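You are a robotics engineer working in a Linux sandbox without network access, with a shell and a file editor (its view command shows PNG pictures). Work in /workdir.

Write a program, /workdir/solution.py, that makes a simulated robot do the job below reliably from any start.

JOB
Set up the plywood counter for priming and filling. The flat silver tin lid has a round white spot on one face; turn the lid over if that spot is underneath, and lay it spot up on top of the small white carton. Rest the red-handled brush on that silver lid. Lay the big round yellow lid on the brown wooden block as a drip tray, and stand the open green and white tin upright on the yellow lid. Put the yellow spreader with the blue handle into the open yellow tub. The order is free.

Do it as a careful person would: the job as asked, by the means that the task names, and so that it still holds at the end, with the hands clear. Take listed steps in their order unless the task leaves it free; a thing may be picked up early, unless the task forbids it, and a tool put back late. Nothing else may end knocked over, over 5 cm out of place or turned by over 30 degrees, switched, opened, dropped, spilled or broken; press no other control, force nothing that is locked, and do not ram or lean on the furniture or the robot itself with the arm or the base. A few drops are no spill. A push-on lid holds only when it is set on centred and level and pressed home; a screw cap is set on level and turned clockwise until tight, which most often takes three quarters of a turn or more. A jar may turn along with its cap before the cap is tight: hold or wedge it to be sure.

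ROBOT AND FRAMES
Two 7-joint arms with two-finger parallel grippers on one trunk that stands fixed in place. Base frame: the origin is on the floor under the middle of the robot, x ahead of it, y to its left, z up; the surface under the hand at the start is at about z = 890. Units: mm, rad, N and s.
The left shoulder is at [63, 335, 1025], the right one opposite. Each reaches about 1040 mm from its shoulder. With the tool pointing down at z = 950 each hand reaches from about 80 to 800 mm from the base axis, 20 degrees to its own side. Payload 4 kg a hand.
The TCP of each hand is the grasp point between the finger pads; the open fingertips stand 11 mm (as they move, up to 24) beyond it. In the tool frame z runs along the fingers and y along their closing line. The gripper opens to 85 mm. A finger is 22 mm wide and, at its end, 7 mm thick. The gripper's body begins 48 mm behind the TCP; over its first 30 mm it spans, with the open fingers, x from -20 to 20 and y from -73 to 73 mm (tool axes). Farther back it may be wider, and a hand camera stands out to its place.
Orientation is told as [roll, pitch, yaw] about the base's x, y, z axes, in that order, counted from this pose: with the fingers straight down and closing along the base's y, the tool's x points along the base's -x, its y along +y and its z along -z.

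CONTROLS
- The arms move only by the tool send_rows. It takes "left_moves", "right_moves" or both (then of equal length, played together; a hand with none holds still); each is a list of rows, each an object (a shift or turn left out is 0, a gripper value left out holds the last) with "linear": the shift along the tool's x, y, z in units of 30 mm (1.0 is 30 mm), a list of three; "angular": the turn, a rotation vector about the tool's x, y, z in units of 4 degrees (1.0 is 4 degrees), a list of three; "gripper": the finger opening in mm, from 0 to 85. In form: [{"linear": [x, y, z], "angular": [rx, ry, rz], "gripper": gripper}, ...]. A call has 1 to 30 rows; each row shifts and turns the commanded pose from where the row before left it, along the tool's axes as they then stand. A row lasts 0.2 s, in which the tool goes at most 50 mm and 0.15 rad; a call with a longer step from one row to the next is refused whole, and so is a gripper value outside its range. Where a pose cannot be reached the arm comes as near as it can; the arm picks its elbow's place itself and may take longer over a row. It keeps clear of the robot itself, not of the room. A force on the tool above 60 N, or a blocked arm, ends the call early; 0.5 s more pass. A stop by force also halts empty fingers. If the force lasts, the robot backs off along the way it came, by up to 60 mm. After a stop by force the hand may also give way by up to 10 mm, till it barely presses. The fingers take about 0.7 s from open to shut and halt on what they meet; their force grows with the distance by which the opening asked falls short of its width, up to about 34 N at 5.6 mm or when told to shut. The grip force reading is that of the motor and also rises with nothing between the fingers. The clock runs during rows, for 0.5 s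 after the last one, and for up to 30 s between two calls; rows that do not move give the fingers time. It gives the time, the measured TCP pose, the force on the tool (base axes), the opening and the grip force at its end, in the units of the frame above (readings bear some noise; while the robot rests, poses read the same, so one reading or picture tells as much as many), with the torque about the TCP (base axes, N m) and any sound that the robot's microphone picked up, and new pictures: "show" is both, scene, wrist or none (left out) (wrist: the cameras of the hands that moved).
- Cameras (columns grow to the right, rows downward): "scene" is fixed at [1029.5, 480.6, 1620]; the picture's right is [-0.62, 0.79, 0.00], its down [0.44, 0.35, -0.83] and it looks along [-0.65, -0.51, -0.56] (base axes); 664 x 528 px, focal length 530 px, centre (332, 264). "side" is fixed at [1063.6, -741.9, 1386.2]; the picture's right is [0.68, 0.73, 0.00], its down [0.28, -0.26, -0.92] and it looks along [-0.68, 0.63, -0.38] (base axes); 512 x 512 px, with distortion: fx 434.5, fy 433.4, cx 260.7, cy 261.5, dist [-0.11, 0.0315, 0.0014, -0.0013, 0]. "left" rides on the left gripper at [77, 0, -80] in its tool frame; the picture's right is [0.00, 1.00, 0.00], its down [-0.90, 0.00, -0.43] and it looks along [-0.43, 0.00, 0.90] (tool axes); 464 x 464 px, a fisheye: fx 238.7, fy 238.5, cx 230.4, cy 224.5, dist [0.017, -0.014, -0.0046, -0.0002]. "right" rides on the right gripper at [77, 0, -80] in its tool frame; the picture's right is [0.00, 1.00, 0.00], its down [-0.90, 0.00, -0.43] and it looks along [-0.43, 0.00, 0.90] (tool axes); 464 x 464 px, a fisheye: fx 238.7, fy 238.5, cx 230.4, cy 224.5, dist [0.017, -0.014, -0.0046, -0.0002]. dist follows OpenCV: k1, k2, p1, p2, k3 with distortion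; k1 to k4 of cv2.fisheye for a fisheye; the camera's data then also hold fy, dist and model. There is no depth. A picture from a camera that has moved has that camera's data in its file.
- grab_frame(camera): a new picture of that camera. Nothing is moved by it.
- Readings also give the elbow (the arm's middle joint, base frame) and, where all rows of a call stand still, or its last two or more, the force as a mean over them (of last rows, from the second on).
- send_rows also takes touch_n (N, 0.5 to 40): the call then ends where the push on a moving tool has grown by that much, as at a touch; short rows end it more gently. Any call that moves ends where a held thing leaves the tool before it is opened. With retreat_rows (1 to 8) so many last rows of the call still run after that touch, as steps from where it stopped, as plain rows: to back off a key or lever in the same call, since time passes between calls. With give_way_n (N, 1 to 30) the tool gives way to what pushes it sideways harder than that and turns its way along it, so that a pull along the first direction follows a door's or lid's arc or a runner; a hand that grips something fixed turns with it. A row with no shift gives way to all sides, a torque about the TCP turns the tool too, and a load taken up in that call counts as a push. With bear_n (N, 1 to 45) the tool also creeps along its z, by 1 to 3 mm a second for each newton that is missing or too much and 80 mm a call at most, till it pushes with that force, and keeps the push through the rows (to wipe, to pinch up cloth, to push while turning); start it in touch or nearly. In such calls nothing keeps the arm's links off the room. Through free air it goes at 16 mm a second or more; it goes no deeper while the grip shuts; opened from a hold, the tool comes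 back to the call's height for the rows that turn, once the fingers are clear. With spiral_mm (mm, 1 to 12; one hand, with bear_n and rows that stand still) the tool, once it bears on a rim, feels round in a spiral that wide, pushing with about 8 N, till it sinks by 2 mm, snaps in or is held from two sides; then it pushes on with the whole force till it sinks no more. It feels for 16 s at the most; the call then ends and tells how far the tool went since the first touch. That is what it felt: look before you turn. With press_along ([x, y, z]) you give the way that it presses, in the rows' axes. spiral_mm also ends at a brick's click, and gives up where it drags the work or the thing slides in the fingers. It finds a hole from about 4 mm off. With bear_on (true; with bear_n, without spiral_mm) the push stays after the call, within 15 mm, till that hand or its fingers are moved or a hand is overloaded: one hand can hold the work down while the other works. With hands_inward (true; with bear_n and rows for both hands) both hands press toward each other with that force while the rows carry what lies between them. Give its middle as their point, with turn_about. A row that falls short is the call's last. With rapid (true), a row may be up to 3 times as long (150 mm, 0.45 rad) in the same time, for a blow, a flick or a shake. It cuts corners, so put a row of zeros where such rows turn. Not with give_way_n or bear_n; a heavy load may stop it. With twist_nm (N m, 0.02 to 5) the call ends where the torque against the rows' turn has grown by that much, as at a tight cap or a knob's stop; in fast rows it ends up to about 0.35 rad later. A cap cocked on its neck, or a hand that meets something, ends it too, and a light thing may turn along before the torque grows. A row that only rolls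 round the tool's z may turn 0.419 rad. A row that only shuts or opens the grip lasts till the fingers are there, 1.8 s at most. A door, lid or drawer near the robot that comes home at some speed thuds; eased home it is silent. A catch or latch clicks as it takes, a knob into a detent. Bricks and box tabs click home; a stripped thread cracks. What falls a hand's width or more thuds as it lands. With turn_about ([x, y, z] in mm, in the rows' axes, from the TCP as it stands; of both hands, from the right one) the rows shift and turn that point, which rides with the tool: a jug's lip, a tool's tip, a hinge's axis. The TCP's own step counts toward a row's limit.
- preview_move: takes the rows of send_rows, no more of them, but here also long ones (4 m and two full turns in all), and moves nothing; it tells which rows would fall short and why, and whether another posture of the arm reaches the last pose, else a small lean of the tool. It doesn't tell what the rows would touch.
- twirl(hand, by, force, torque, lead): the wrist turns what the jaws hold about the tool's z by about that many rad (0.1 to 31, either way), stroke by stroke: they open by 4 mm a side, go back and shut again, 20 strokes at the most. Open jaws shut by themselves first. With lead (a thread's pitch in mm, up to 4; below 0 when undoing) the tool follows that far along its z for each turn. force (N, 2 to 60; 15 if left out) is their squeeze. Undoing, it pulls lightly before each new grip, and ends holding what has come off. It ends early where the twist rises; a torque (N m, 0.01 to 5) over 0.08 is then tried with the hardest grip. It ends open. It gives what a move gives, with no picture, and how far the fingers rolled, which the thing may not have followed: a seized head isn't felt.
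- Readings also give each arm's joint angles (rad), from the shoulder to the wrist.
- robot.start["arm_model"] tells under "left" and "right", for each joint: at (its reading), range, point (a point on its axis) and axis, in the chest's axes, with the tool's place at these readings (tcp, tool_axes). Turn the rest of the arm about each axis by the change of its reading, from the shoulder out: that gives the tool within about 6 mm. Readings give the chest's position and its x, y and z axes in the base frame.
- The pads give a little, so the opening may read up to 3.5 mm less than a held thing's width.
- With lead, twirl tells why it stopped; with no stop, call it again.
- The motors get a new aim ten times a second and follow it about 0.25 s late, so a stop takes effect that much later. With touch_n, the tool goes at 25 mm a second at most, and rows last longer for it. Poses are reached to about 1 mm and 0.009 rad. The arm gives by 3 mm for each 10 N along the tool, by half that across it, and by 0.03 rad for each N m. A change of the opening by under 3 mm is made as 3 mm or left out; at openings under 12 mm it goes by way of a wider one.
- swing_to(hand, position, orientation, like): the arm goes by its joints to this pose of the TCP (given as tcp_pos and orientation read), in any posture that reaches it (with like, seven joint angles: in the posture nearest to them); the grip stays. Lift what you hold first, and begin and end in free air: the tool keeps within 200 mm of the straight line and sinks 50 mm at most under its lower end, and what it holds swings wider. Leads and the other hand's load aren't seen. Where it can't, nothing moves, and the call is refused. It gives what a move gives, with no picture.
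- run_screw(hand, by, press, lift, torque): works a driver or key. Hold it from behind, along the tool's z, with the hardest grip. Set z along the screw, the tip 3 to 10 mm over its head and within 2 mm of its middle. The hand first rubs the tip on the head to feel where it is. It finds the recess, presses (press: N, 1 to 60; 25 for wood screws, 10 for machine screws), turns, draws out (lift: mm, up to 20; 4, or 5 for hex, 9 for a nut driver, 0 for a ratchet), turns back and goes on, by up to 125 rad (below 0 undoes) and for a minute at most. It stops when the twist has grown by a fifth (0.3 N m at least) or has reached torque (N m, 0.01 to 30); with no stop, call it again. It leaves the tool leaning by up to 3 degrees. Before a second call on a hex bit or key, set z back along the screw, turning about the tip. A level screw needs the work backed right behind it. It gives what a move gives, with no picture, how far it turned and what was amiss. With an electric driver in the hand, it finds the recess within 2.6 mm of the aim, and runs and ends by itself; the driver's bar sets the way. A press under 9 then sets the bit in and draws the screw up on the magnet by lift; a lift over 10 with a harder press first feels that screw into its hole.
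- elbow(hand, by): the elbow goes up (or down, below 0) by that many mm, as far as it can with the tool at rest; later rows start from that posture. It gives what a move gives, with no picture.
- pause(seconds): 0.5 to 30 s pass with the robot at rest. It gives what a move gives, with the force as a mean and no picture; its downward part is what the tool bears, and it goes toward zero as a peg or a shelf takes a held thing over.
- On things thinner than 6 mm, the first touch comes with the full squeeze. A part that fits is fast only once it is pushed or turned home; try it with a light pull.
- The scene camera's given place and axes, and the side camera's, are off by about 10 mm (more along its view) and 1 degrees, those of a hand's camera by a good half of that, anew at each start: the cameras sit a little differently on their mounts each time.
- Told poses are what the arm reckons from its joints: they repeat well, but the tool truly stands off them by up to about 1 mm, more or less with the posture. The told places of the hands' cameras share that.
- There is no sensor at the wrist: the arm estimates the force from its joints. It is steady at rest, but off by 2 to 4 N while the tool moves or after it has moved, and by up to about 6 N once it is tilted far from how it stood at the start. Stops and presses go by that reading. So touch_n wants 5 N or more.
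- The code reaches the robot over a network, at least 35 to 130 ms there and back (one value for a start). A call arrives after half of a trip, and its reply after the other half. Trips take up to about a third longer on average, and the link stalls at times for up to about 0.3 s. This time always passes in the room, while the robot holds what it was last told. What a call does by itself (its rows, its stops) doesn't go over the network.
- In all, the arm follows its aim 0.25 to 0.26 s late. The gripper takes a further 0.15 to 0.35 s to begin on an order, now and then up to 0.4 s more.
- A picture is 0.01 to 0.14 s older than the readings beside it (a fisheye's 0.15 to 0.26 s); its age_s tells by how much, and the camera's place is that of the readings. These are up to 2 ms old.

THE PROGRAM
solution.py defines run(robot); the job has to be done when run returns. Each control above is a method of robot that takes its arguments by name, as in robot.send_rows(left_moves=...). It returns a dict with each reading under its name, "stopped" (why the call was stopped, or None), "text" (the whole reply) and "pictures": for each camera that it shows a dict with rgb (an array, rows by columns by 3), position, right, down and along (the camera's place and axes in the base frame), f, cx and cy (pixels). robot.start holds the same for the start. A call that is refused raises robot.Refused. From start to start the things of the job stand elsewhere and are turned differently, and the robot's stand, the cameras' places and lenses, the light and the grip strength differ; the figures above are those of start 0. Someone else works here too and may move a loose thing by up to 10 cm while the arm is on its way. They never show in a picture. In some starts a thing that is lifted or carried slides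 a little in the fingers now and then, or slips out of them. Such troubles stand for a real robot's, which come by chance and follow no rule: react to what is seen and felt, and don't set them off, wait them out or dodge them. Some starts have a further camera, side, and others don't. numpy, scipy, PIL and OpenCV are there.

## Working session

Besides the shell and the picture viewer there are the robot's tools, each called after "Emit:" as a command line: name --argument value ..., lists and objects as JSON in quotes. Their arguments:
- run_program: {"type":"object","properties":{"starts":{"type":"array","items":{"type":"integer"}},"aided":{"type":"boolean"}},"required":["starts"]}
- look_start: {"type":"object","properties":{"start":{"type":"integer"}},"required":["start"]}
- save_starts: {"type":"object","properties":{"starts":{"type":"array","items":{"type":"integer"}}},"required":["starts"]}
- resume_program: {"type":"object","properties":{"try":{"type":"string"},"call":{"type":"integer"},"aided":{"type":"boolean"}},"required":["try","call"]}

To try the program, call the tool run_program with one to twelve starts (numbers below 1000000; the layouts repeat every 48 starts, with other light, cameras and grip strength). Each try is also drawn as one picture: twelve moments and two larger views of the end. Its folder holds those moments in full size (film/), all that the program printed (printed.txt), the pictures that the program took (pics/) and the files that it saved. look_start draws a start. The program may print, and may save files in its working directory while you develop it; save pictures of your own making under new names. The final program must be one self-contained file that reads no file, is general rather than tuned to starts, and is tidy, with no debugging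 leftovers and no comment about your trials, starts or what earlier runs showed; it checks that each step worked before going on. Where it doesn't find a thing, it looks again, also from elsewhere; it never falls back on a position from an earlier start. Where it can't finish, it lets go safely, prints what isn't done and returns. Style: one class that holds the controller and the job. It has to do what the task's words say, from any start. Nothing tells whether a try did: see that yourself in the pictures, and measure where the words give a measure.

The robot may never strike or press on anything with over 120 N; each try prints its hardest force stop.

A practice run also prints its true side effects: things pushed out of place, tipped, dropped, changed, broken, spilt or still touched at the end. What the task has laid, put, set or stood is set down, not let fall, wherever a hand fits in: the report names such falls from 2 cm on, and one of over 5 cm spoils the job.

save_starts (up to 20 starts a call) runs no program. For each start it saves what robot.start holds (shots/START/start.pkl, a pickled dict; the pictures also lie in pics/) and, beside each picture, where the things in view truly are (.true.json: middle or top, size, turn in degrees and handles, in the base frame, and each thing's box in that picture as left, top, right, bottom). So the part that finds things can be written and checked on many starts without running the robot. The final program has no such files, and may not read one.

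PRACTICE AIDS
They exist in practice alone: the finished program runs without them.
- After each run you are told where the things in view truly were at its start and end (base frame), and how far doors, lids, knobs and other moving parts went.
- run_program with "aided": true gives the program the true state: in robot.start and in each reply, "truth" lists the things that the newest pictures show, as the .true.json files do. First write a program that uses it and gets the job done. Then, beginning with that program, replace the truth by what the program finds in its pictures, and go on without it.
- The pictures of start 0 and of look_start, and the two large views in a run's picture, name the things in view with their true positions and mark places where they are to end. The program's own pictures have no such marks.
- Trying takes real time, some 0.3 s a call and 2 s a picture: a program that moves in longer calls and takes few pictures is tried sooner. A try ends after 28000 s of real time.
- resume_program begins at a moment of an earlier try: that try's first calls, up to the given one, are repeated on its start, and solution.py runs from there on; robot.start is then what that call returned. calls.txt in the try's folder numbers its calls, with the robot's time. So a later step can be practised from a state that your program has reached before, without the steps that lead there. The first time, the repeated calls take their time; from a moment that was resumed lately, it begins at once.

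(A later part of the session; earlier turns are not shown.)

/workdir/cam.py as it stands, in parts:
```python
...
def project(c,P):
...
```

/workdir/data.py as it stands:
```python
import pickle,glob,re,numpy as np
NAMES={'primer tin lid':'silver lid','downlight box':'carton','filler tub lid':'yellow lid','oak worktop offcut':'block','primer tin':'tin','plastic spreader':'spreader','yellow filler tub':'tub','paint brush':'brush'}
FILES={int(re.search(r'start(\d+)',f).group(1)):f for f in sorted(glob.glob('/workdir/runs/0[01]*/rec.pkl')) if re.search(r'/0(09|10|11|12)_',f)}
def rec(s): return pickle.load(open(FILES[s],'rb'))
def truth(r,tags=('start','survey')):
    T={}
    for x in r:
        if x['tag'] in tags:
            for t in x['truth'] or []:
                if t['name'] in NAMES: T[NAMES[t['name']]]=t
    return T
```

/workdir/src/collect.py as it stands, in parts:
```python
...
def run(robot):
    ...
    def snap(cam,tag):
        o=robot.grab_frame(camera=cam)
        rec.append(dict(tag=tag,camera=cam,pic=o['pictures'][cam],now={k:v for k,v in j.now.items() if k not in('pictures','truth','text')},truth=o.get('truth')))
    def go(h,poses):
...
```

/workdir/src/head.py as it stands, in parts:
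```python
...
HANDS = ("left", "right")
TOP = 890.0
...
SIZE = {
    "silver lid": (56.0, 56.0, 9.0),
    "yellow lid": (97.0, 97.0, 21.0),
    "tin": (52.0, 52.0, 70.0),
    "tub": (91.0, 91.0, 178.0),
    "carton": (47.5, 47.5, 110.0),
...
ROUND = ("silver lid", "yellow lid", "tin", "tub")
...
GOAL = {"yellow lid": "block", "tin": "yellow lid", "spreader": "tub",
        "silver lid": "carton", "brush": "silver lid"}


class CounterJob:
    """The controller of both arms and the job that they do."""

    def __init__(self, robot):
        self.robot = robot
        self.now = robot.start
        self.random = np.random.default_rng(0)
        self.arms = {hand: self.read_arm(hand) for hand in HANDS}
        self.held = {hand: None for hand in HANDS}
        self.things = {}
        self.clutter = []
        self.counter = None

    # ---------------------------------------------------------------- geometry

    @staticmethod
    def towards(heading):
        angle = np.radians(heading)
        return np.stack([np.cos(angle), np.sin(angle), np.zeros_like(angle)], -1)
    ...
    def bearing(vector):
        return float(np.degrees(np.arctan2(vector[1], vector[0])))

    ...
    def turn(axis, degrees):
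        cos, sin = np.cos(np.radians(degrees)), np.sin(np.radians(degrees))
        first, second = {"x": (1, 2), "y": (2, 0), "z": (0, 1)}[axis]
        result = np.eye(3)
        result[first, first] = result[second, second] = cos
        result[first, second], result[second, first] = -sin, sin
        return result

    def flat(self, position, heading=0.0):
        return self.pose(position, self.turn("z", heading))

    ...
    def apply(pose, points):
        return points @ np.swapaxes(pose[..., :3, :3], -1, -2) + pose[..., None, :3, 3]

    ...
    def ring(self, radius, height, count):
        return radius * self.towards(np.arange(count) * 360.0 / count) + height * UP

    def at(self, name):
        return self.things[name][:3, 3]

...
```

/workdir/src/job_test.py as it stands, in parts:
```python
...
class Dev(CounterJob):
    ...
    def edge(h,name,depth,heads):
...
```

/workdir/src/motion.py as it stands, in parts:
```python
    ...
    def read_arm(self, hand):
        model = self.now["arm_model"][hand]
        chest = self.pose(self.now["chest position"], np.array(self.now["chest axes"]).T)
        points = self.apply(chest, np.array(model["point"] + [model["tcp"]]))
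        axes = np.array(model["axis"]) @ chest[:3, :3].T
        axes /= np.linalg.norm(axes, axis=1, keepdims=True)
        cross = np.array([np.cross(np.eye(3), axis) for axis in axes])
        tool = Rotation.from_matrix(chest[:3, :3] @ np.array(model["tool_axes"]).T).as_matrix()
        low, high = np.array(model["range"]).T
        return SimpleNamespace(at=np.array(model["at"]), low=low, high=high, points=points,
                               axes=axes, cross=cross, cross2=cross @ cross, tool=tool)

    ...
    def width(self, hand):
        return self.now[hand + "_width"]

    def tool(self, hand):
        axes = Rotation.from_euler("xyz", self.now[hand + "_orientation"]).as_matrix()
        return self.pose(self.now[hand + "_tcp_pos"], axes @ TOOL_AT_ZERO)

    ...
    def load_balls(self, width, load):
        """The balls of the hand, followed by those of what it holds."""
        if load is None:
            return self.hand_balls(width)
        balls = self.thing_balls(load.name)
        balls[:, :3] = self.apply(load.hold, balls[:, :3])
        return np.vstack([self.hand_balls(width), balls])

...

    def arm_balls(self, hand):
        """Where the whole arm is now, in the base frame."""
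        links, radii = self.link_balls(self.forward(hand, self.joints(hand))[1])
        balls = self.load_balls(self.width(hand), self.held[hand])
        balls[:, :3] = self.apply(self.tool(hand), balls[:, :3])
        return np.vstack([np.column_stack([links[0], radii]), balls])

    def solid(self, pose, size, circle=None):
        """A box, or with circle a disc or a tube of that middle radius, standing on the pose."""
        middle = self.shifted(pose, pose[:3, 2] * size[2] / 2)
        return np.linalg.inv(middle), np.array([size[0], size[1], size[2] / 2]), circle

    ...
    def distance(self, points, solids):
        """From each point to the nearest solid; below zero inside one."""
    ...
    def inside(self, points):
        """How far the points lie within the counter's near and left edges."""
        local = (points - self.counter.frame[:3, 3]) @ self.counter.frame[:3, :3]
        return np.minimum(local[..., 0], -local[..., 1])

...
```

View /workdir/v/a.png

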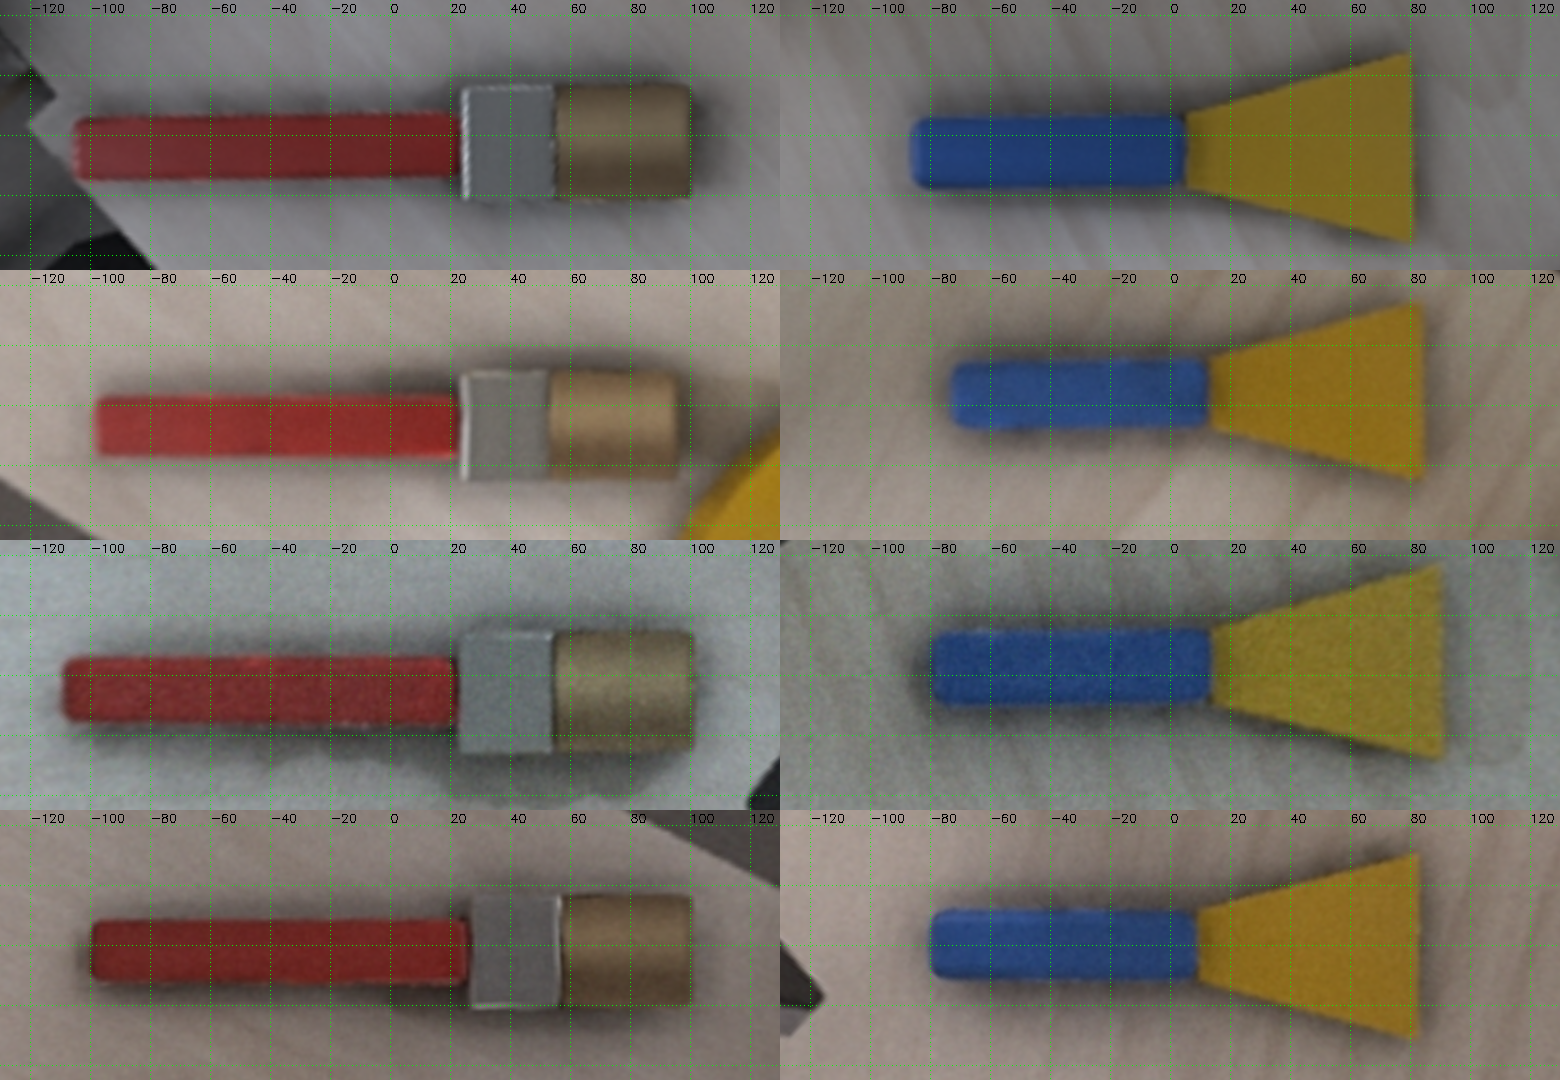

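```bash
cd /workdir && cat > c4.py <<'E'
import data,cam,numpy as np,cv2
np.set_printoptions(precision=3,suppress=True,linewidth=200)
rng=np.random.default_rng(0)
for s in (4,9,27,39):
    r=data.rec(s)
    for camn in ('left','right'):
        out=[]
        for x in r:
            if x['camera']!=camn: continue
            c=x['pic']; L=np.log(cv2.GaussianBlur(c['rgb'].astype(np.float32),(0,0),1.2)+8)
            F=np.dstack([L.mean(2),L[...,0]-L[...,1],L[...,1]-L[...,2]])
            P=np.column_stack([rng.uniform(400,1000,4000),rng.uniform(-450,350,4000),np.full(4000,890)]); uv=cam.project(c,P).astype(int); h,w=F.shape[:2]
            ok=(np.hypot(uv[:,0]-232,uv[:,1]-232)<220)&(uv[:,1]<250); v=F[uv[ok,1],uv[ok,0]]
            out.append(np.r_[np.median(v[np.abs(v[:,0]-np.percentile(v[:,0],70))<.3],0), np.median(F[440:455,200:260].reshape(-1,3),0)[:1]])
        print(s,camn); print(np.array(out).T)
E
python c4.py
```

```text
4 left
[[ 5.009  4.969  4.995  4.877  5.025  4.993  5.006]
 [ 0.01   0.01   0.008  0.007  0.007  0.012  0.003]
 [-0.024 -0.025 -0.026 -0.025 -0.027 -0.024 -0.027]
 [ 3.657  3.603  3.531  3.846  4.095  3.769  4.137]]
4 right
[[ 4.859  4.86   4.886  4.926  4.883  4.896  4.817  4.849]
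 [ 0.009  0.009  0.01   0.01   0.011  0.023  0.018  0.013]
 [-0.016 -0.016 -0.013 -0.012 -0.013 -0.002 -0.003 -0.011]
 [ 3.696  3.694  3.338  4.122  3.594  3.475  3.835  4.008]]
9 left
[[5.048 5.077 5.118 5.009 5.166 5.066 5.104]
 [0.037 0.036 0.032 0.033 0.031 0.028 0.028]
 [0.041 0.041 0.042 0.044 0.039 0.033 0.036]
 [3.472 3.525 3.517 4.03  4.299 4.449 4.138]]
9 right
[[5.157 5.146 5.163 5.114 5.126 5.063 4.998 5.076]
 [0.063 0.064 0.065 0.065 0.066 0.079 0.066 0.068]
 [0.056 0.057 0.064 0.065 0.064 0.071 0.072 0.068]
 [3.794 3.776 3.515 4.26  3.77  3.594 4.125 4.236]]
27 left
[[5.062 5.044 5.071 4.977 5.111 5.082 5.048]
 [0.018 0.017 0.016 0.017 0.012 0.025 0.014]
 [0.025 0.025 0.023 0.025 0.021 0.034 0.025]
 [3.905 3.887 3.913 4.15  4.37  4.478 4.209]]
27 right
[[ 5.086  5.02   5.068  4.98   5.031  5.032  4.962  5.013]
 [-0.035 -0.034 -0.033 -0.03  -0.031 -0.026 -0.025 -0.029]
 [ 0.    -0.     0.     0.006  0.002  0.007  0.015  0.005]
 [ 3.834  3.756  3.492  4.154  3.716  3.587  4.022  4.147]]
39 left
[[ 5.09   5.028  5.091  5.004  5.076  5.113  5.055]
 [ 0.02   0.02   0.02   0.023  0.018  0.015  0.021]
 [ 0.005  0.004  0.002  0.004  0.    -0.002  0.001]
 [ 3.909  3.836  3.724  4.048  4.141  4.357  4.206]]
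39 right
[[4.994 4.963 4.863 4.899 5.023 4.899 4.954 4.895]
 [0.078 0.078 0.083 0.085 0.083 0.089 0.091 0.087]
 [0.049 0.05  0.052 0.053 0.05  0.057 0.062 0.056]
 [3.797 3.753 3.23  4.046 3.664 3.397 3.79  4.038]]
```

```bash
cd /workdir && python - <<'E'
s=open('src/head.py').read()
s=s.replace('''        "silver lid": "carton", "brush": "silver lid"}
''','''        "silver lid": "carton", "brush": "silver lid"}

# Log ratios of red to green and of green to blue, against those of the bare counter.
COLOURS = {"wood": (0.005, 0.005), "grey": (-0.045, -0.035), "brown": (0.14, 0.25),
           "yellow": (0.19, 0.85), "red": (0.55, 0.02), "blue": (-0.4, -0.5),
           "green": (-0.25, 0.05), "dark": (9.0, 9.0)}
# The convex parts of each thing, in the order of the search: colours and shape. A round
# shape is a lower and an upper radius. A flat one is x and half width at each of its ends.
# The last two numbers are the heights of the underside and the top.
PARTS = {
    "tub": [("yellow", (80, 91, 0, 178))],
    "yellow lid": [("yellow", (97, 97, 0, 21))],
    "block": [("brown", (-100, 80, 100, 80, 0, 27))],
    "tin": [("grey green dark", (52, 52, 0, 70))],
    "carton": [("grey", (-47.5, 47.5, 47.5, 47.5, 0, 110))],
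    "silver lid": [("grey", (56, 56, 0, 9))],
    "spreader": [("blue", (-82.5, 12, 8, 12, 2, 14)), ("yellow", (8, 12, 82.5, 32, 7, 9))],
    "brush": [("red", (-102.5, 10.5, 26, 10.5, 2, 11)), ("brown", (57, 19, 102.5, 19, 3, 11))],
    "counter": [("wood", (0, 440, 900, 440, 0, 0))],
}
''')
s=s.replace('''        self.counter = None
''','''        self.counter = None
        self.mounts = {camera: np.eye(4) for camera in robot.start["pictures"]}
        self.white = {}
''')
open('src/head.py','w').write(s)
E
cat > src/vision.py <<'E'

    # ---------------------------------------------------------------- pictures

    def make_view(self, camera, picture):
        """A picture with its camera's pose and lens, and a mask of what the robot leaves free."""
        axes = np.column_stack([picture[key] for key in ("right", "down", "along")])
        view = SimpleNamespace(
            camera=camera, frame=self.pose(picture["position"], axes), rgb=picture["rgb"],
            focal=np.array([picture["f"], picture.get("fy", picture["f"])]),
            centre=np.array([picture["cx"], picture["cy"]]),
            dist=picture.get("dist", np.zeros(5)), fisheye=picture.get("model") == "fisheye")
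        lit = (cv2.blur(view.rgb, (9, 9)).max(2) > 10).astype(np.uint8)
        view.free = cv2.erode(lit, np.ones((17, 17)))
        for hand in HANDS:
            balls = self.arm_balls(hand, loaded=False)
            local = self.apply(np.linalg.inv(self.eye(view)), balls[:, :3])
            sizes = 1.15 * view.focal[0] * (balls[:, 3] + 3) / np.linalg.norm(local, axis=1)
            for pixel, size, depth in zip(self.project(view, balls[:, :3]), sizes, local[:, 2]):
                if depth > 20 and np.abs(pixel).max() < 2000:
                    cv2.circle(view.free, pixel.astype(int).tolist(), int(size), 0, -1)
        return view

    def eye(self, view):
        return view.frame @ self.mounts[view.camera]

    def project(self, view, points):
        frame = self.eye(view)
        local = (points - frame[:3, 3]) @ frame[:3, :3]
        plane, k = local[..., :2] / np.maximum(local[..., 2:], 1e-3), view.dist
        square = (plane ** 2).sum(-1, keepdims=True) + 1e-12
        if view.fisheye:
            angle = np.arctan(np.sqrt(square))
            plane = plane * angle / np.sqrt(square) * np.polyval([*k[::-1], 1], angle ** 2)
        else:
            skew = np.array([k[3], k[2]])
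            plane = (plane * (np.polyval([k[4], k[1], k[0], 1], square) + 2 * plane @ skew[:, None])
                     + square * skew)
        return np.where(square < (6 if view.fisheye else 1.5), view.centre + view.focal * plane, -1e4)

    @staticmethod
    def sample(image, pixels, blend=cv2.INTER_NEAREST):
        spots = pixels.reshape(-1, pixels.shape[-2], 2).astype(np.float32)
        return cv2.remap(image, spots, None, blend).reshape(pixels.shape[:-1] + image.shape[2:])

    @staticmethod
    def grid(height, step=4.0):
        """Points on a level plane over the whole counter, with x along the first axis."""
        x, y = np.mgrid[80:1280:step, -660:620:step]
        return np.stack([x, y, np.full_like(x, height)], -1)

    @staticmethod
    def tones(view):
        """Log brightness and the two log colour ratios of each pixel."""
        logs = np.log(cv2.GaussianBlur(view.rgb.astype(np.float32), (0, 0), 1.0) + 8)
        return np.dstack([logs.mean(2), logs[..., 0] - logs[..., 1], logs[..., 1] - logs[..., 2]])

    def balance(self, views):
        """Takes the bare counter, which fills most of these views, as each camera's white."""
        points = self.grid(TOP, 10.0)[30:90, 25:100]
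        for camera in self.mounts:
            found = []
            for view in (view for view in views if view.camera == camera):
                pixels = self.project(view, points)
                found.append(self.sample(self.tones(view), pixels)[self.sample(view.free, pixels) > 0])
            found = np.vstack(found)
            usual = np.median(found, 0)
            self.white[camera] = np.median(found[np.abs(found - usual).max(1) < 0.15], 0)

    def develop(self, view):
        """Gives each pixel the name of a colour, and a shade in which edges show."""
        tones = self.tones(view) - self.white[view.camera]
        view.labels = np.argmin([np.hypot(tones[..., 1] - a, tones[..., 2] - b)
                                 for a, b in COLOURS.values()], 0).astype(np.uint8)
        view.labels[(tones[..., 0] < -0.75) & (view.labels < 2)] = list(COLOURS).index("dark")
        mix = np.array([[1, 1, 1], [2, -1, -1], [1, 1, -2]]) / np.array([[1], [3], [3]])
        linear = np.exp(tones @ mix)
        view.shades = (linear @ np.array([[0.33, 1.5, 0], [0.33, -1.5, 1.5], [0.33, 0, -1.5]])
                       ).astype(np.float32)
        return view

    def shows(self, view, pixels, colours):
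        table = np.array([name in colours for name in COLOURS], float)
        return table[self.sample(view.labels, pixels)]

    def hidden(self, view, points, skip):
        """Which points the robot, the picture's border or another thing hides from this view."""
        way = self.eye(view)[:3, 3] - points
        way /= np.linalg.norm(way, axis=-1, keepdims=True)
        rays = points[..., None, :] + way[..., None, :] * np.geomspace(5, 330, 16)[:, None]
        solids = [self.solid(pose, SIZE[name], 0 if name in ROUND else None)
                  for name, pose in self.things.items() if name not in skip]
        return ((self.distance(rays, solids).min(-1) < 0)
                | (self.sample(view.free, self.project(view, points)) == 0))

    # ------------------------------------------------------------------ shapes

    def corners(self, shape):
        *outline, low, high = shape
        if len(outline) == 2:
            return np.vstack([self.ring(outline[0], low, 48), self.ring(outline[1], high, 48)])
        return np.array([(x, side * half, z) for x, half in (outline[:2], outline[2:])
                         for side in (1, -1) for z in (low, high)], float)

    def silhouette(self, view, shape, pose, count=48):
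        """Points round a part's outline in its own frame, their pixels and outward normals."""
        corners = self.corners(shape)
        local = self.apply(np.linalg.inv(self.eye(view)) @ pose, corners)
        plane = (local[:, :2] / np.maximum(local[:, 2:], 10)).astype(np.float32)
        hull = cv2.convexHull(plane, returnPoints=False)[:, 0]
        loop = corners[np.append(hull, hull[0])]
        run = np.append(0, np.cumsum(np.linalg.norm(np.diff(loop, axis=0), axis=1)))
        places = (np.arange(count) + 0.5) * run[-1] / count + np.array([[0], [-2], [2]])
        points = np.stack([np.interp(places, run, part, period=run[-1]) for part in loop.T], -1)
        pixels, before, after = self.project(view, self.apply(pose, points))
        normals = (after - before)[:, ::-1] * (1, -1)
        return points[0], pixels, normals / (np.linalg.norm(normals, axis=1, keepdims=True) + 1e-9)

    def edges(self, name, pose, view, reach):
        """Where a thing's outline really runs in a view, within reach pixels of where it should."""
        found = []
        steps = np.arange(-reach - 3, reach + 3.1, 0.5)
        for colours, shape in PARTS[name]:
            points, pixels, normals = self.silhouette(view, shape, pose)
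            lines = pixels[:, None] + steps[:, None] * normals[:, None]
            inward = ndimage.uniform_filter1d(self.shows(view, lines, colours), 5, 1)
            shades = self.sample(view.shades, lines, cv2.INTER_LINEAR)
            slope = np.linalg.norm(shades[:, 8:-4] - shades[:, 4:-8], axis=2)
            slope = slope / (slope + 0.1)
            match = inward[:, 2:-10] * (0.35 + 0.65 * slope) - inward[:, 10:-2] * (0.35 - 0.35 * slope)
            best = np.argmax(match * (1 - 0.2 * (steps[6:-6] / reach) ** 2), 1)
            rows = np.arange(len(best))
            seen = (~self.hidden(view, self.apply(pose, points), [name])
                    & (self.sample(view.free, lines[:, [0, -1]]).min(1) > 0))
            if name == "counter":
                seen &= (points[:, 0] < 1) | (points[:, 1] > 439)
            spacing = np.minimum(np.linalg.norm(pixels - np.roll(pixels, 1, 0), axis=1), 8) / 8
            found.append(np.column_stack([points, lines[rows, best + 6], normals,
                                          np.clip(match[rows, best], 0, 1), spacing])[seen])
        found = np.vstack(found)
        return SimpleNamespace(name=name, view=view, points=found[:, :3], pixels=found[:, 3:5],
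                               normals=found[:, 5:7], match=found[:, 7], weight=found[:, 8])

    def nudged(self, pose, change):
        """The pose moved by three shifts and three turns (degrees) along its own axes."""
        return pose @ self.pose(change[:3], Rotation.from_rotvec(change[3:], True).as_matrix())

    def fit(self, poses, views, play, calibrate=False, reaches=(9, 5, 3)):
        """Moves the things, and with calibrate the cameras too, until their outlines match."""
        names, cameras = list(poses), list(self.mounts) if calibrate else []
        scale = np.array([play] * len(names) + [
            np.array([5, 5, 7, 0.6, 0.6, 0.6]) * (1 if camera in HANDS else 2) for camera in cameras])
        values = np.zeros(scale.size)

        def placed(values):
            changes = values.reshape(-1, 6) * scale
            for camera, change in zip(cameras, changes[len(names):]):
                self.mounts[camera] = self.nudged(np.eye(4), change)
            return {name: self.nudged(poses[name], change) for name, change in zip(names, changes)}

        def misses(values):
            now = placed(values)
            return np.concatenate([[]] + [
                ((self.project(edge.view, self.apply(now[edge.name], edge.points)) - edge.pixels)
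                 * edge.normals).sum(1) for edge in edges])

        for reach in reaches:
            now = placed(values)
            edges = [self.edges(name, now[name], view, reach) for name in names for view in views]
            trust = np.concatenate([edge.weight * np.clip(edge.match - 0.25, 0, 1) for edge in edges])
            miss = misses(values)
            slopes = np.column_stack([(misses(values + step) - miss) / 1e-3
                                      for step in 1e-3 * np.eye(len(values))])
            change = np.zeros_like(values)
            for softness in (reach, reach / 2, reach / 3, reach / 3):
                weights = trust / (1 + ((miss + slopes @ change) / softness) ** 2)
                change = -np.linalg.solve(slopes.T * weights @ slopes + np.eye(len(values)),
                                          slopes.T * weights @ miss + values)
            values = values + change
        return placed(values)

    def agreement(self, name, pose, views):
        """How well a thing's outline shows at this pose (0 to 1), and how much of it is in view."""
        edges = [self.edges(name, pose, view, 1.5) for view in views]
        seen = sum(edge.weight.sum() for edge in edges)
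        return sum(edge.weight @ edge.match for edge in edges) / (seen + 1), seen

    # ----------------------------------------------------------------- finding

    def plan_view(self, views, height, colours):
        """The share of the views in which each point of a level plane has one of these colours."""
        points, total, weights = self.grid(height), 0.0, 0.1
        for view in views:
            pixels = self.project(view, points)
            way = self.eye(view)[:3, 3] - points
            weight = self.sample(view.free, pixels) * np.clip(way[..., 2], 0, None) / np.linalg.norm(way, axis=-1)
            total, weights = total + weight * self.shows(view, pixels, colours), weights + weight
        return (total / weights).astype(np.float32)

    def stencil(self, shape, heading):
        """A filter for a plan view: plus on the top of a part, minus in a band round it."""
        outline = self.corners(shape) @ self.turn("z", heading).T / 4 + 31
        inner = np.zeros((63, 63), np.uint8)
        cv2.fillConvexPoly(inner, cv2.convexHull((16 * outline[:, 1::-1]).astype(np.int32)), 1, shift=4)
        depth = ndimage.distance_transform_edt(inner) - ndimage.distance_transform_edt(1 - inner)
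        plus, minus = (depth > 0) & (depth < 7), (depth < 0) & (depth > -4)
        return (plus / plus.sum() - minus / minus.sum()).astype(np.float32)

    def guesses(self, name, views, height, count=4):
        """The likeliest poses of a thing that lies level at this height."""
        headings = [0] if name in ROUND else np.arange(0, 360 if len(PARTS[name]) > 1 else 180, 10)
        scores = 0.0
        for colours, shape in PARTS[name]:
            plan = self.plan_view(views, height + shape[-1], colours)
            scores += np.array([cv2.filter2D(plan, -1, self.stencil(shape, turn)) for turn in headings])
        points, best = self.grid(height), scores.max(0)
        peaks = (best == ndimage.maximum_filter(best, 9)) & (best > 0.15)
        if self.counter:
            peaks &= self.inside(points) > 0
        order = np.argsort(-best[peaks])[:count]
        return [self.flat(point, headings[turn]) for point, turn
                in zip(points[peaks][order], scores.argmax(0)[peaks][order])]
E
python - <<'E'
s=open('/workdir/src/motion.py').read()
s=s.replace('''    def arm_balls(self, hand):''','''    def arm_balls(self, hand, loaded=True):''').replace("balls = self.load_balls(self.width(hand), self.held[hand])\n        balls[:, :3] = self.apply(self.tool(hand)","balls = self.load_balls(self.width(hand), self.held[hand] if loaded else None)\n        balls[:, :3] = self.apply(self.tool(hand)")
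open('/workdir/src/motion.py','w').write(s)
E
cat > off.py <<'E'
"""offline helpers: build the class from src and rebuild views from records"""
import data,numpy as np,cv2,types,time
from types import SimpleNamespace
import os
SRC=''.join(open('/workdir/src/%s.py'%n).read()+('\n' if n=='head' else '') for n in ('head','motion','vision','job') if os.path.exists('/workdir/src/%s.py'%n))
M=types.ModuleType('M'); exec(compile(SRC,'sol','exec'),M.__dict__); open('/workdir/v/sol.py','w').write(SRC)
np.set_printoptions(precision=2,suppress=True,linewidth=200)
def job(r,cams=None):
    st={**r[0]['now'],'pictures':{x['camera']:0 for x in r if cams is None or x['camera'] in cams}}
    return M.CounterJob(SimpleNamespace(start=st,Refused=ValueError))
def views(j,r,tags=('survey',)):
    out=[]
    for x in r:
        if x['tag'] in tags and x['camera'] in j.mounts: j.now=x['now']; out.append(j.make_view(x['camera'],x['pic']))
    return out
PAL=np.array([(200,180,150),(255,255,255),(140,80,20),(255,220,0),(255,0,0),(0,0,255),(0,160,0),(40,40,40)],np.uint8)
def draw(j,v,poses,labels=False,z=1):
    im=(PAL[v.labels] if labels else v.rgb)[...,::-1].copy(); im[v.free==0]=im[v.free==0]//2+np.array([60,0,60],np.uint8)
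    im=cv2.resize(im,None,fx=z,fy=z,interpolation=cv2.INTER_CUBIC)
    for n,p in poses.items():
        e=j.edges(n,p,v,1.5)
        for q,m in zip(j.project(v,j.apply(p,e.points)),e.match): cv2.circle(im,tuple(((q+.5)*z).astype(int).tolist()),1,(0,int(255*m),int(255*(1-m))),-1)
    return im
def sheet(ims,cols,out='/workdir/v/a.png',h=None):
    h=h or ims[0].shape[0]; ims=[cv2.resize(i,(int(i.shape[1]*h/i.shape[0]),h),interpolation=cv2.INTER_AREA) for i in ims]
    rows=[np.hstack(ims[i:i+cols]) for i in range(0,len(ims),cols)]; w=max(r.shape[1] for r in rows)
    cv2.imwrite(out,np.vstack([np.pad(r,((0,0),(0,w-r.shape[1]),(0,0))) for r in rows]))
E
cat > v1.py <<'E'
from off import *
import sys
s=int(sys.argv[1]); r=data.rec(s); T=data.truth(r); j=job(r); t=time.time(); V=views(j,r); j.balance(V); V=[j.develop(v) for v in V]; print('views',time.time()-t)
P={}
for n in M.SIZE:
    t=time.time(); G=j.guesses(n,V,890); t1=time.time(); res=[]
    for g in G:
        p=j.fit({n:g},V,(30,30,.5,.1,.1,20))[n]; res.append((j.agreement(n,p,V),p,g))
    print(n,T[n]['centre'],T[n]['yaw'],'t %.2f %.2f'%(t1-t,time.time()-t1))
    for a,p,g in res: print('   ',np.array(a),p[:2,3],round(j.bearing(p[:3,0])),g[:2,3])
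    P[n]=max(res,key=lambda x:x[0][0])[1]
j.things=P
sheet([draw(j,V[k],P,l) for k in (1,2,6,8) for l in (0,1)],4)
E
python v1.py 9
```

```text
views 0.3615424633026123
silver lid [553.0, 262.0, 916.0] 115.0 t 0.09 0.10
    [  0.42 180.  ] [460.44 217.6 ] -10 [456. 208.]
    [0.43 5.02] [1285.04 -381.83] 0 [1276. -376.]
    [  0.4  175.64] [548.59 258.74] -10 [548. 256.]
    [ 0.36 32.75] [1012.29 -634.26] -1 [1012. -620.]
yellow lid [410.0, -100.0, 906.0] -90.0 t 0.09 0.05
    [  0.6  296.29] [ 406.24 -102.53] -15 [ 408. -100.]
    [  0.17 250.81] [ 593.52 -331.6 ] -9 [ 584. -328.]
tin [639.0, 319.0, 925.0] -8.0 t 0.09 0.10
    [ 0.37 19.01] [1204.07  323.75] 0 [1148.  328.]
    [ 0.07 44.19] [1162.38   24.07] 0 [1152.    0.]
    [ 0.3  16.42] [1198.24  609.99] -1 [1192.  616.]
    [ 0.23 16.14] [1278.56  179.5 ] 0 [1240.  160.]
tub [581.0, -334.0, 979.0] -105.0 t 0.09 0.03
    [  0.44 273.3 ] [ 576.69 -330.86] -4 [ 564. -328.]
carton [461.0, 221.0, 945.0] 114.0 t 0.21 0.10
    [ 0.05 96.33] [1094.62   50.16] 73 [1108.   64.]
    [ 0.02 82.25] [1115.35  -74.65] 23 [1112.  -72.]
    [ 0.37 29.22] [1137.35  536.18] 71 [1116.  544.]
    [ 0.21 41.41] [1121.41 -566.87] 25 [1120. -556.]
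block [730.0, 130.0, 903.0] -28.0 t 0.21 0.10
    [  0.54 329.8 ] [723.66 130.16] 153 [724. 124.]
    [ 0.23 11.17] [1303.58  332.92] -6 [1260.  344.]
    [ 0.15 18.56] [1305.98  446.16] 7 [1260.  440.]
    [ 0.14 36.76] [1280.45   50.74] 6 [1240.   88.]
brush [378.0, -309.0, 896.0] 58.0 t 0.65 0.16
    [  0.51 207.21] [ 373.26 -308.1 ] 58 [ 380. -304.]
    [  0.39 181.92] [ 333.75 -374.08] -120 [ 340. -372.]
    [ 0.08 33.01] [1156.05  376.75] 0 [1156.  380.]
    [ 0.02 15.34] [1234.25  395.15] 8 [1236.  380.]
spreader [797.0, -292.0, 898.0] 152.0 t 0.66 0.16
    [  0.5  184.93] [ 793.23 -288.19] 152 [ 792. -288.]
    [  0.2  196.76] [ 721.78 -224.7 ] -57 [ 716. -228.]
    [  0.18 210.31] [ 698.9  -269.98] 8 [ 696. -272.]
    [  0.19 199.16] [ 753.53 -204.44] -99 [ 756. -208.]
```

View /workdir/v/a.png

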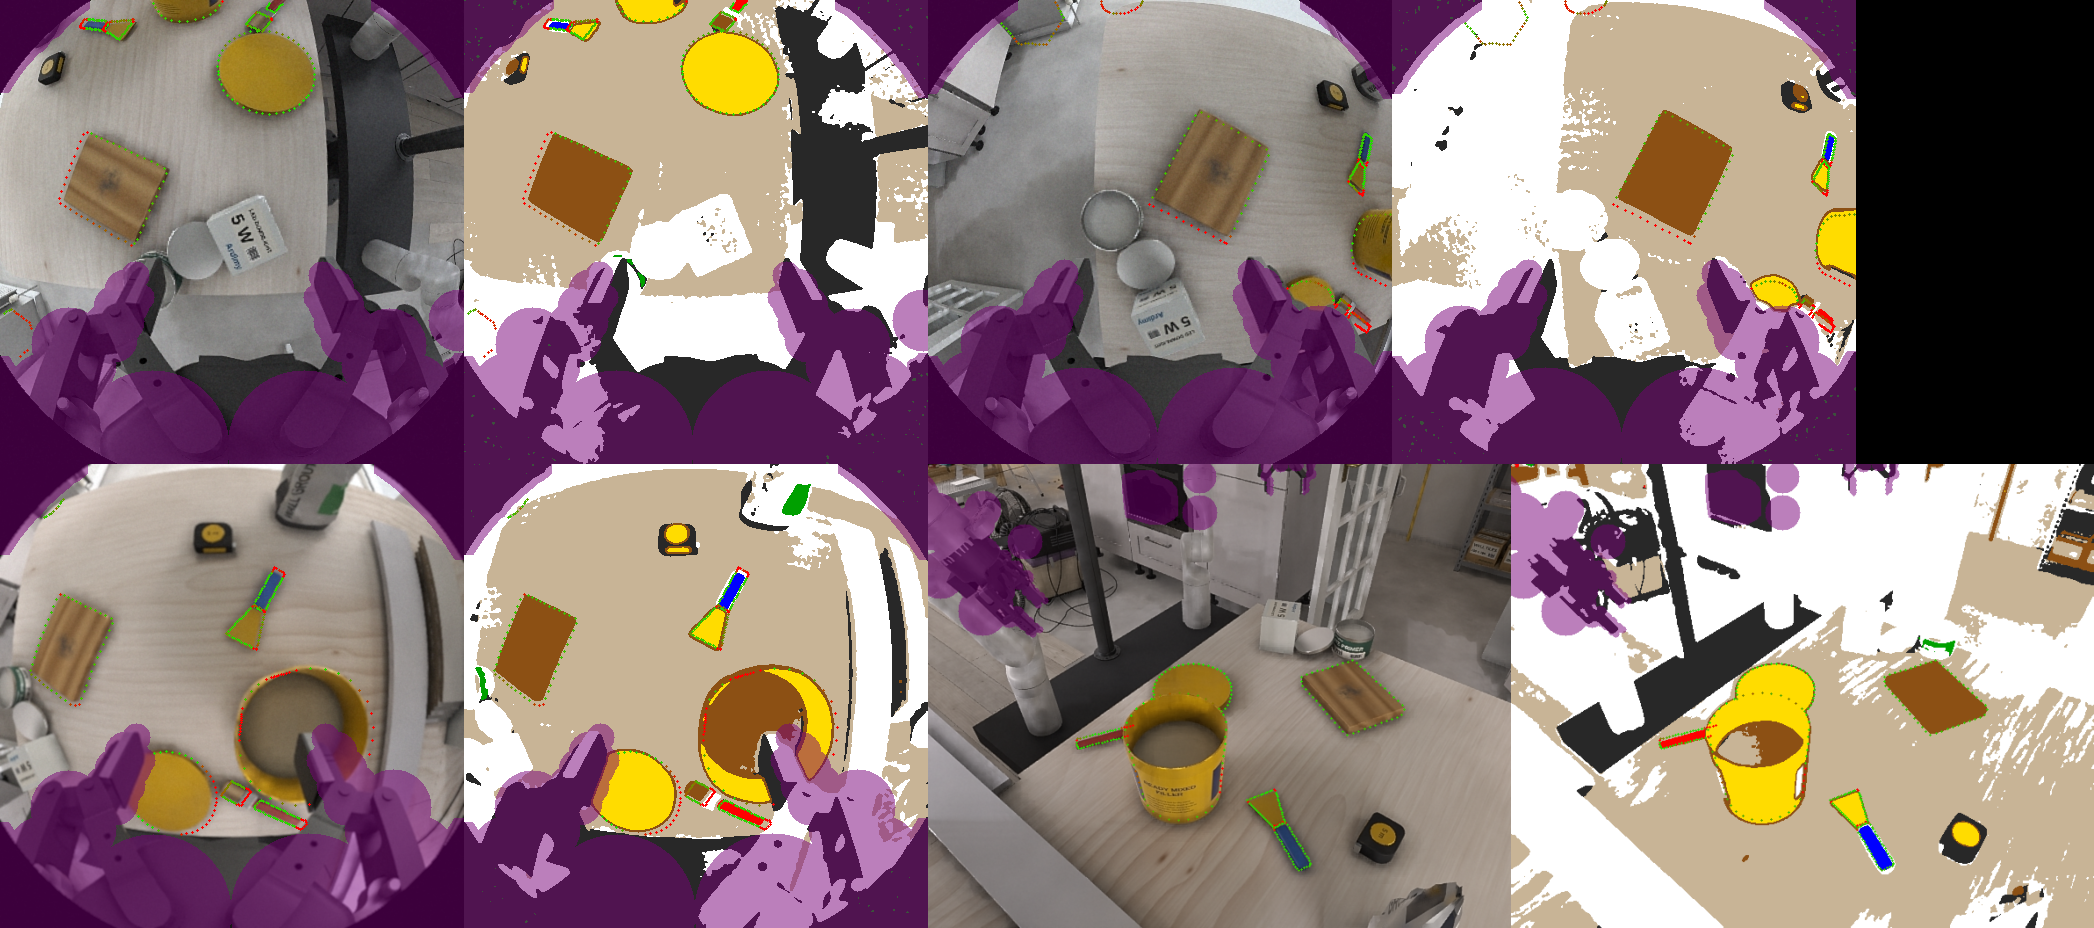

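```bash
cd /workdir && python - <<'E'
s=open('src/vision.py').read()
a=s.index("        for hand in HANDS:\n            balls = self.arm_balls(hand, loaded=False)"); b=s.index("    def eye(")
s=s[:a]+'''        for hand in HANDS:
            balls = self.arm_balls(hand, loaded=False)
            local = self.apply(np.linalg.inv(self.eye(view)), balls[:, :3])
            sizes = view.focal[0] * (1.2 * balls[:, 3] + 6) / np.linalg.norm(local, axis=1)
            for pixel, size, depth in zip(self.project(view, balls[:, :3]), sizes, local[:, 2]):
                if depth > 20 and np.abs(pixel).max() < 2000:
                    cv2.circle(view.free, pixel.astype(int).tolist(), int(size), 0, -1)
        if camera in HANDS:
            palm = self.project(view, self.apply(self.tool(camera), np.array([[28.0, 0, -52]])))
            view.free[int(palm[0, 1]):] = 0
        return view

'''+s[b:]
a=s.index("        view.labels = np.argmin"); b=s.index("        mix = ")
s=s[:a]+'''        near = np.array([(np.hypot(tones[..., 1] - a, tones[..., 2] - b) + 1e-3) ** -3
                         for a, b in COLOURS.values()], np.float32)
        view.masks = dict(zip(COLOURS, near / near.sum(0)))
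        view.masks["dark"] = (view.masks["wood"] + view.masks["grey"]) * (tones[..., 0] < -0.8)
        for colour in ("wood", "grey"):
            view.masks[colour] *= tones[..., 0] >= -0.8
'''+s[b:]
s=s.replace('"""Gives each pixel the name of a colour, and a shade in which edges show."""','"""Gives each pixel its share of each colour, and a shade in which edges show."""')
s=s.replace('''        table = np.array([name in colours for name in COLOURS], float)
        return table[self.sample(view.labels, pixels)]
''','''        return sum(self.sample(view.masks[colour], pixels) for colour in colours.split())
''')
s=s.replace('''            peaks &= self.inside(points) > 0
''','''            peaks &= self.on_counter(points, -10)
''')
s+='''
    def find_counter(self, views):
        """Finds the counter's four edges as steps in the share of warm colours."""
        points, warm = self.grid(TOP), self.plan_view(views, TOP, "wood brown yellow red")
        x, y = points[:, 0, 0], points[0, :, 1]
        rise = ndimage.gaussian_filter1d(warm[:, np.abs(y) < 250].mean(1), 2, order=1)
        near, far = x[np.argmax(rise * (x < 600))], x[np.argmin(rise * (x > 800))]
        rise = ndimage.gaussian_filter1d(warm[(x > near) & (x < near + 600)].mean(0), 2, order=1)
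        left, right = y[np.argmin(rise * (y > 200))], y[np.argmax(rise * (y < -200))]
        pose = self.fit({"counter": self.flat((near, left - 440, TOP))}, views,
                        (20, 20, 0.1, 0.01, 0.01, 3))["counter"]
        self.counter = SimpleNamespace(frame=pose @ self.flat((0, 440, 0)), span=left - right,
                                       depth=far - near)

    def on_counter(self, points, margin):
        local = (points - self.counter.frame[:3, 3]) @ self.counter.frame[:3, :3]
        return ((self.inside(points) > margin) & (local[..., 0] < self.counter.depth - margin)
                & (-local[..., 1] < self.counter.span - margin))
'''
open('src/vision.py','w').write(s)
s=open('src/head.py').read()
s=s.replace('''COLOURS = {"wood": (0.005, 0.005), "grey": (-0.045, -0.035),''','''COLOURS = {"wood": (0.0, 0.0), "grey": (-0.05, -0.04),''').replace(''', "dark": (9.0, 9.0)}''','}')
open('src/head.py','w').write(s)
s=open('off.py').read()
s=s.replace("(PAL[v.labels] if labels else v.rgb)","(np.einsum('khw,kc->hwc',np.array(list(v.masks.values())),PAL.astype(np.float32)).clip(0,255).astype(np.uint8) if labels else v.rgb)")
open('off.py','w').write(s)
E
cat > v2.py <<'E'
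from off import *
import sys,pickle
FLAT=(30,30,.5,.1,.1,20)
def one(s,show=False):
    r=data.rec(s); T=data.truth(r); j=job(r); V=views(j,r); j.balance(V); V=[j.develop(v) for v in V]
    j.find_counter(V)
    for n in ('tub','yellow lid','block'):
        res=[j.fit({n:g},V,FLAT)[n] for g in j.guesses(n,V,890,2)]
        j.things[n]=max(res,key=lambda p:j.agreement(n,p,V)[0])
    t=time.time(); j.things=j.fit(j.things,V,FLAT,True,(16,12,8,5,3)); t=time.time()-t
    j.find_counter(V); y=np.array(T['yellow lid']['centre'])
    print(s,'counter',j.counter.frame[:2,3]-y[:2],round(j.bearing(j.counter.frame[:3,0]),1),j.counter.span,j.counter.depth,'t%.1f'%t,end=' ')
    for n in j.things: print(n,j.at(n)[:2]-T[n]['centre'][:2],'%.2f'%j.agreement(n,j.things[n],V)[0],end=' ')
    print()
    return j,V,T
if __name__=='__main__':
    for s in (map(int,sys.argv[1:]) if sys.argv[1:] else data.FILES): j,V,T=one(s)
    P={**j.things,'counter':j.counter.frame@j.flat((0,-440,0))}
    sheet([draw(j,V[k],P,l) for k in (1,2,6,8) for l in (0,1)],4)
E
python v2.py
```

```text
27 counter [-121.27  467.3 ] 0.0 956.0 924.0 t0.3 tub [ 1.26 -0.67] 0.64 yellow lid [0.86 0.88] 0.74 block [1.04 1.11] 0.61 
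39 counter [-121.3   466.13] -0.1 960.0 920.0 t0.3 tub [ 0.19 -2.74] 0.63 yellow lid [ 0.   -0.32] 0.81 block [ 1.33 -0.96] 0.76 
4 counter [-121.65  469.33] -0.1 960.0 924.0 t0.3 tub [ 0.13 -1.57] 0.58 yellow lid [-0.44  1.75] 0.74 block [0.06 0.92] 0.74 
9 counter [-121.32  466.81] -0.1 952.0 920.0 t0.4 tub [ 0.7  -1.22] 0.57 yellow lid [-0.53 -0.18] 0.81 block [0.02 0.76] 0.75 
0 counter [-121.93  467.58] -0.0 960.0 924.0 t0.4 tub [ 0.84 -1.14] 0.59 yellow lid [-0.97  0.46] 0.75 block [-0.67  0.87] 0.73 
1 counter [-120.88  466.97] -0.0 956.0 932.0 t0.3 tub [ 0.88 -4.52] 0.62 yellow lid [ 0.58 -0.19] 0.80 block [ 1.47 -0.49] 0.75 
11 counter [-119.99  465.86] -0.2 952.0 916.0 t0.4 tub [-0.48 -0.79] 0.64 yellow lid [0.17 0.72] 0.82 block [-0.11 -0.26] 0.73 
12 counter [-120.5   467.66] -0.1 960.0 920.0 t0.4 tub [ 1.66 -2.49] 0.63 yellow lid [ 0.7  -0.57] 0.76 block [1.26 0.15] 0.75 
13 counter [-119.81  467.42] -0.1 956.0 924.0 t0.4 tub [ 0.97 -2.35] 0.61 yellow lid [0.88 0.44] 0.77 block [ 1.37 -0.22] 0.71 
14 counter [-119.87  466.98] -0.1 952.0 920.0 t0.4 tub [ 0.56 -0.84] 0.65 yellow lid [0.49 0.31] 0.78 block [ 1.   -0.07] 0.75 Traceback (most recent call last):
  File "/workdir/v2.py", line 17, in <module>
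    for s in (map(int,sys.argv[1:]) if sys.argv[1:] else data.FILES): j,V,T=one(s)
                                                                            ~~~^^^
  File "/workdir/v2.py", line 9, in one
    j.things[n]=max(res,key=lambda p:j.agreement(n,p,V)[0])
                ~~~^^^^^^^^^^^^^^^^^^^^^^^^^^^^^^^^^^^^^^^^
ValueError: max() iterable argument is empty
```

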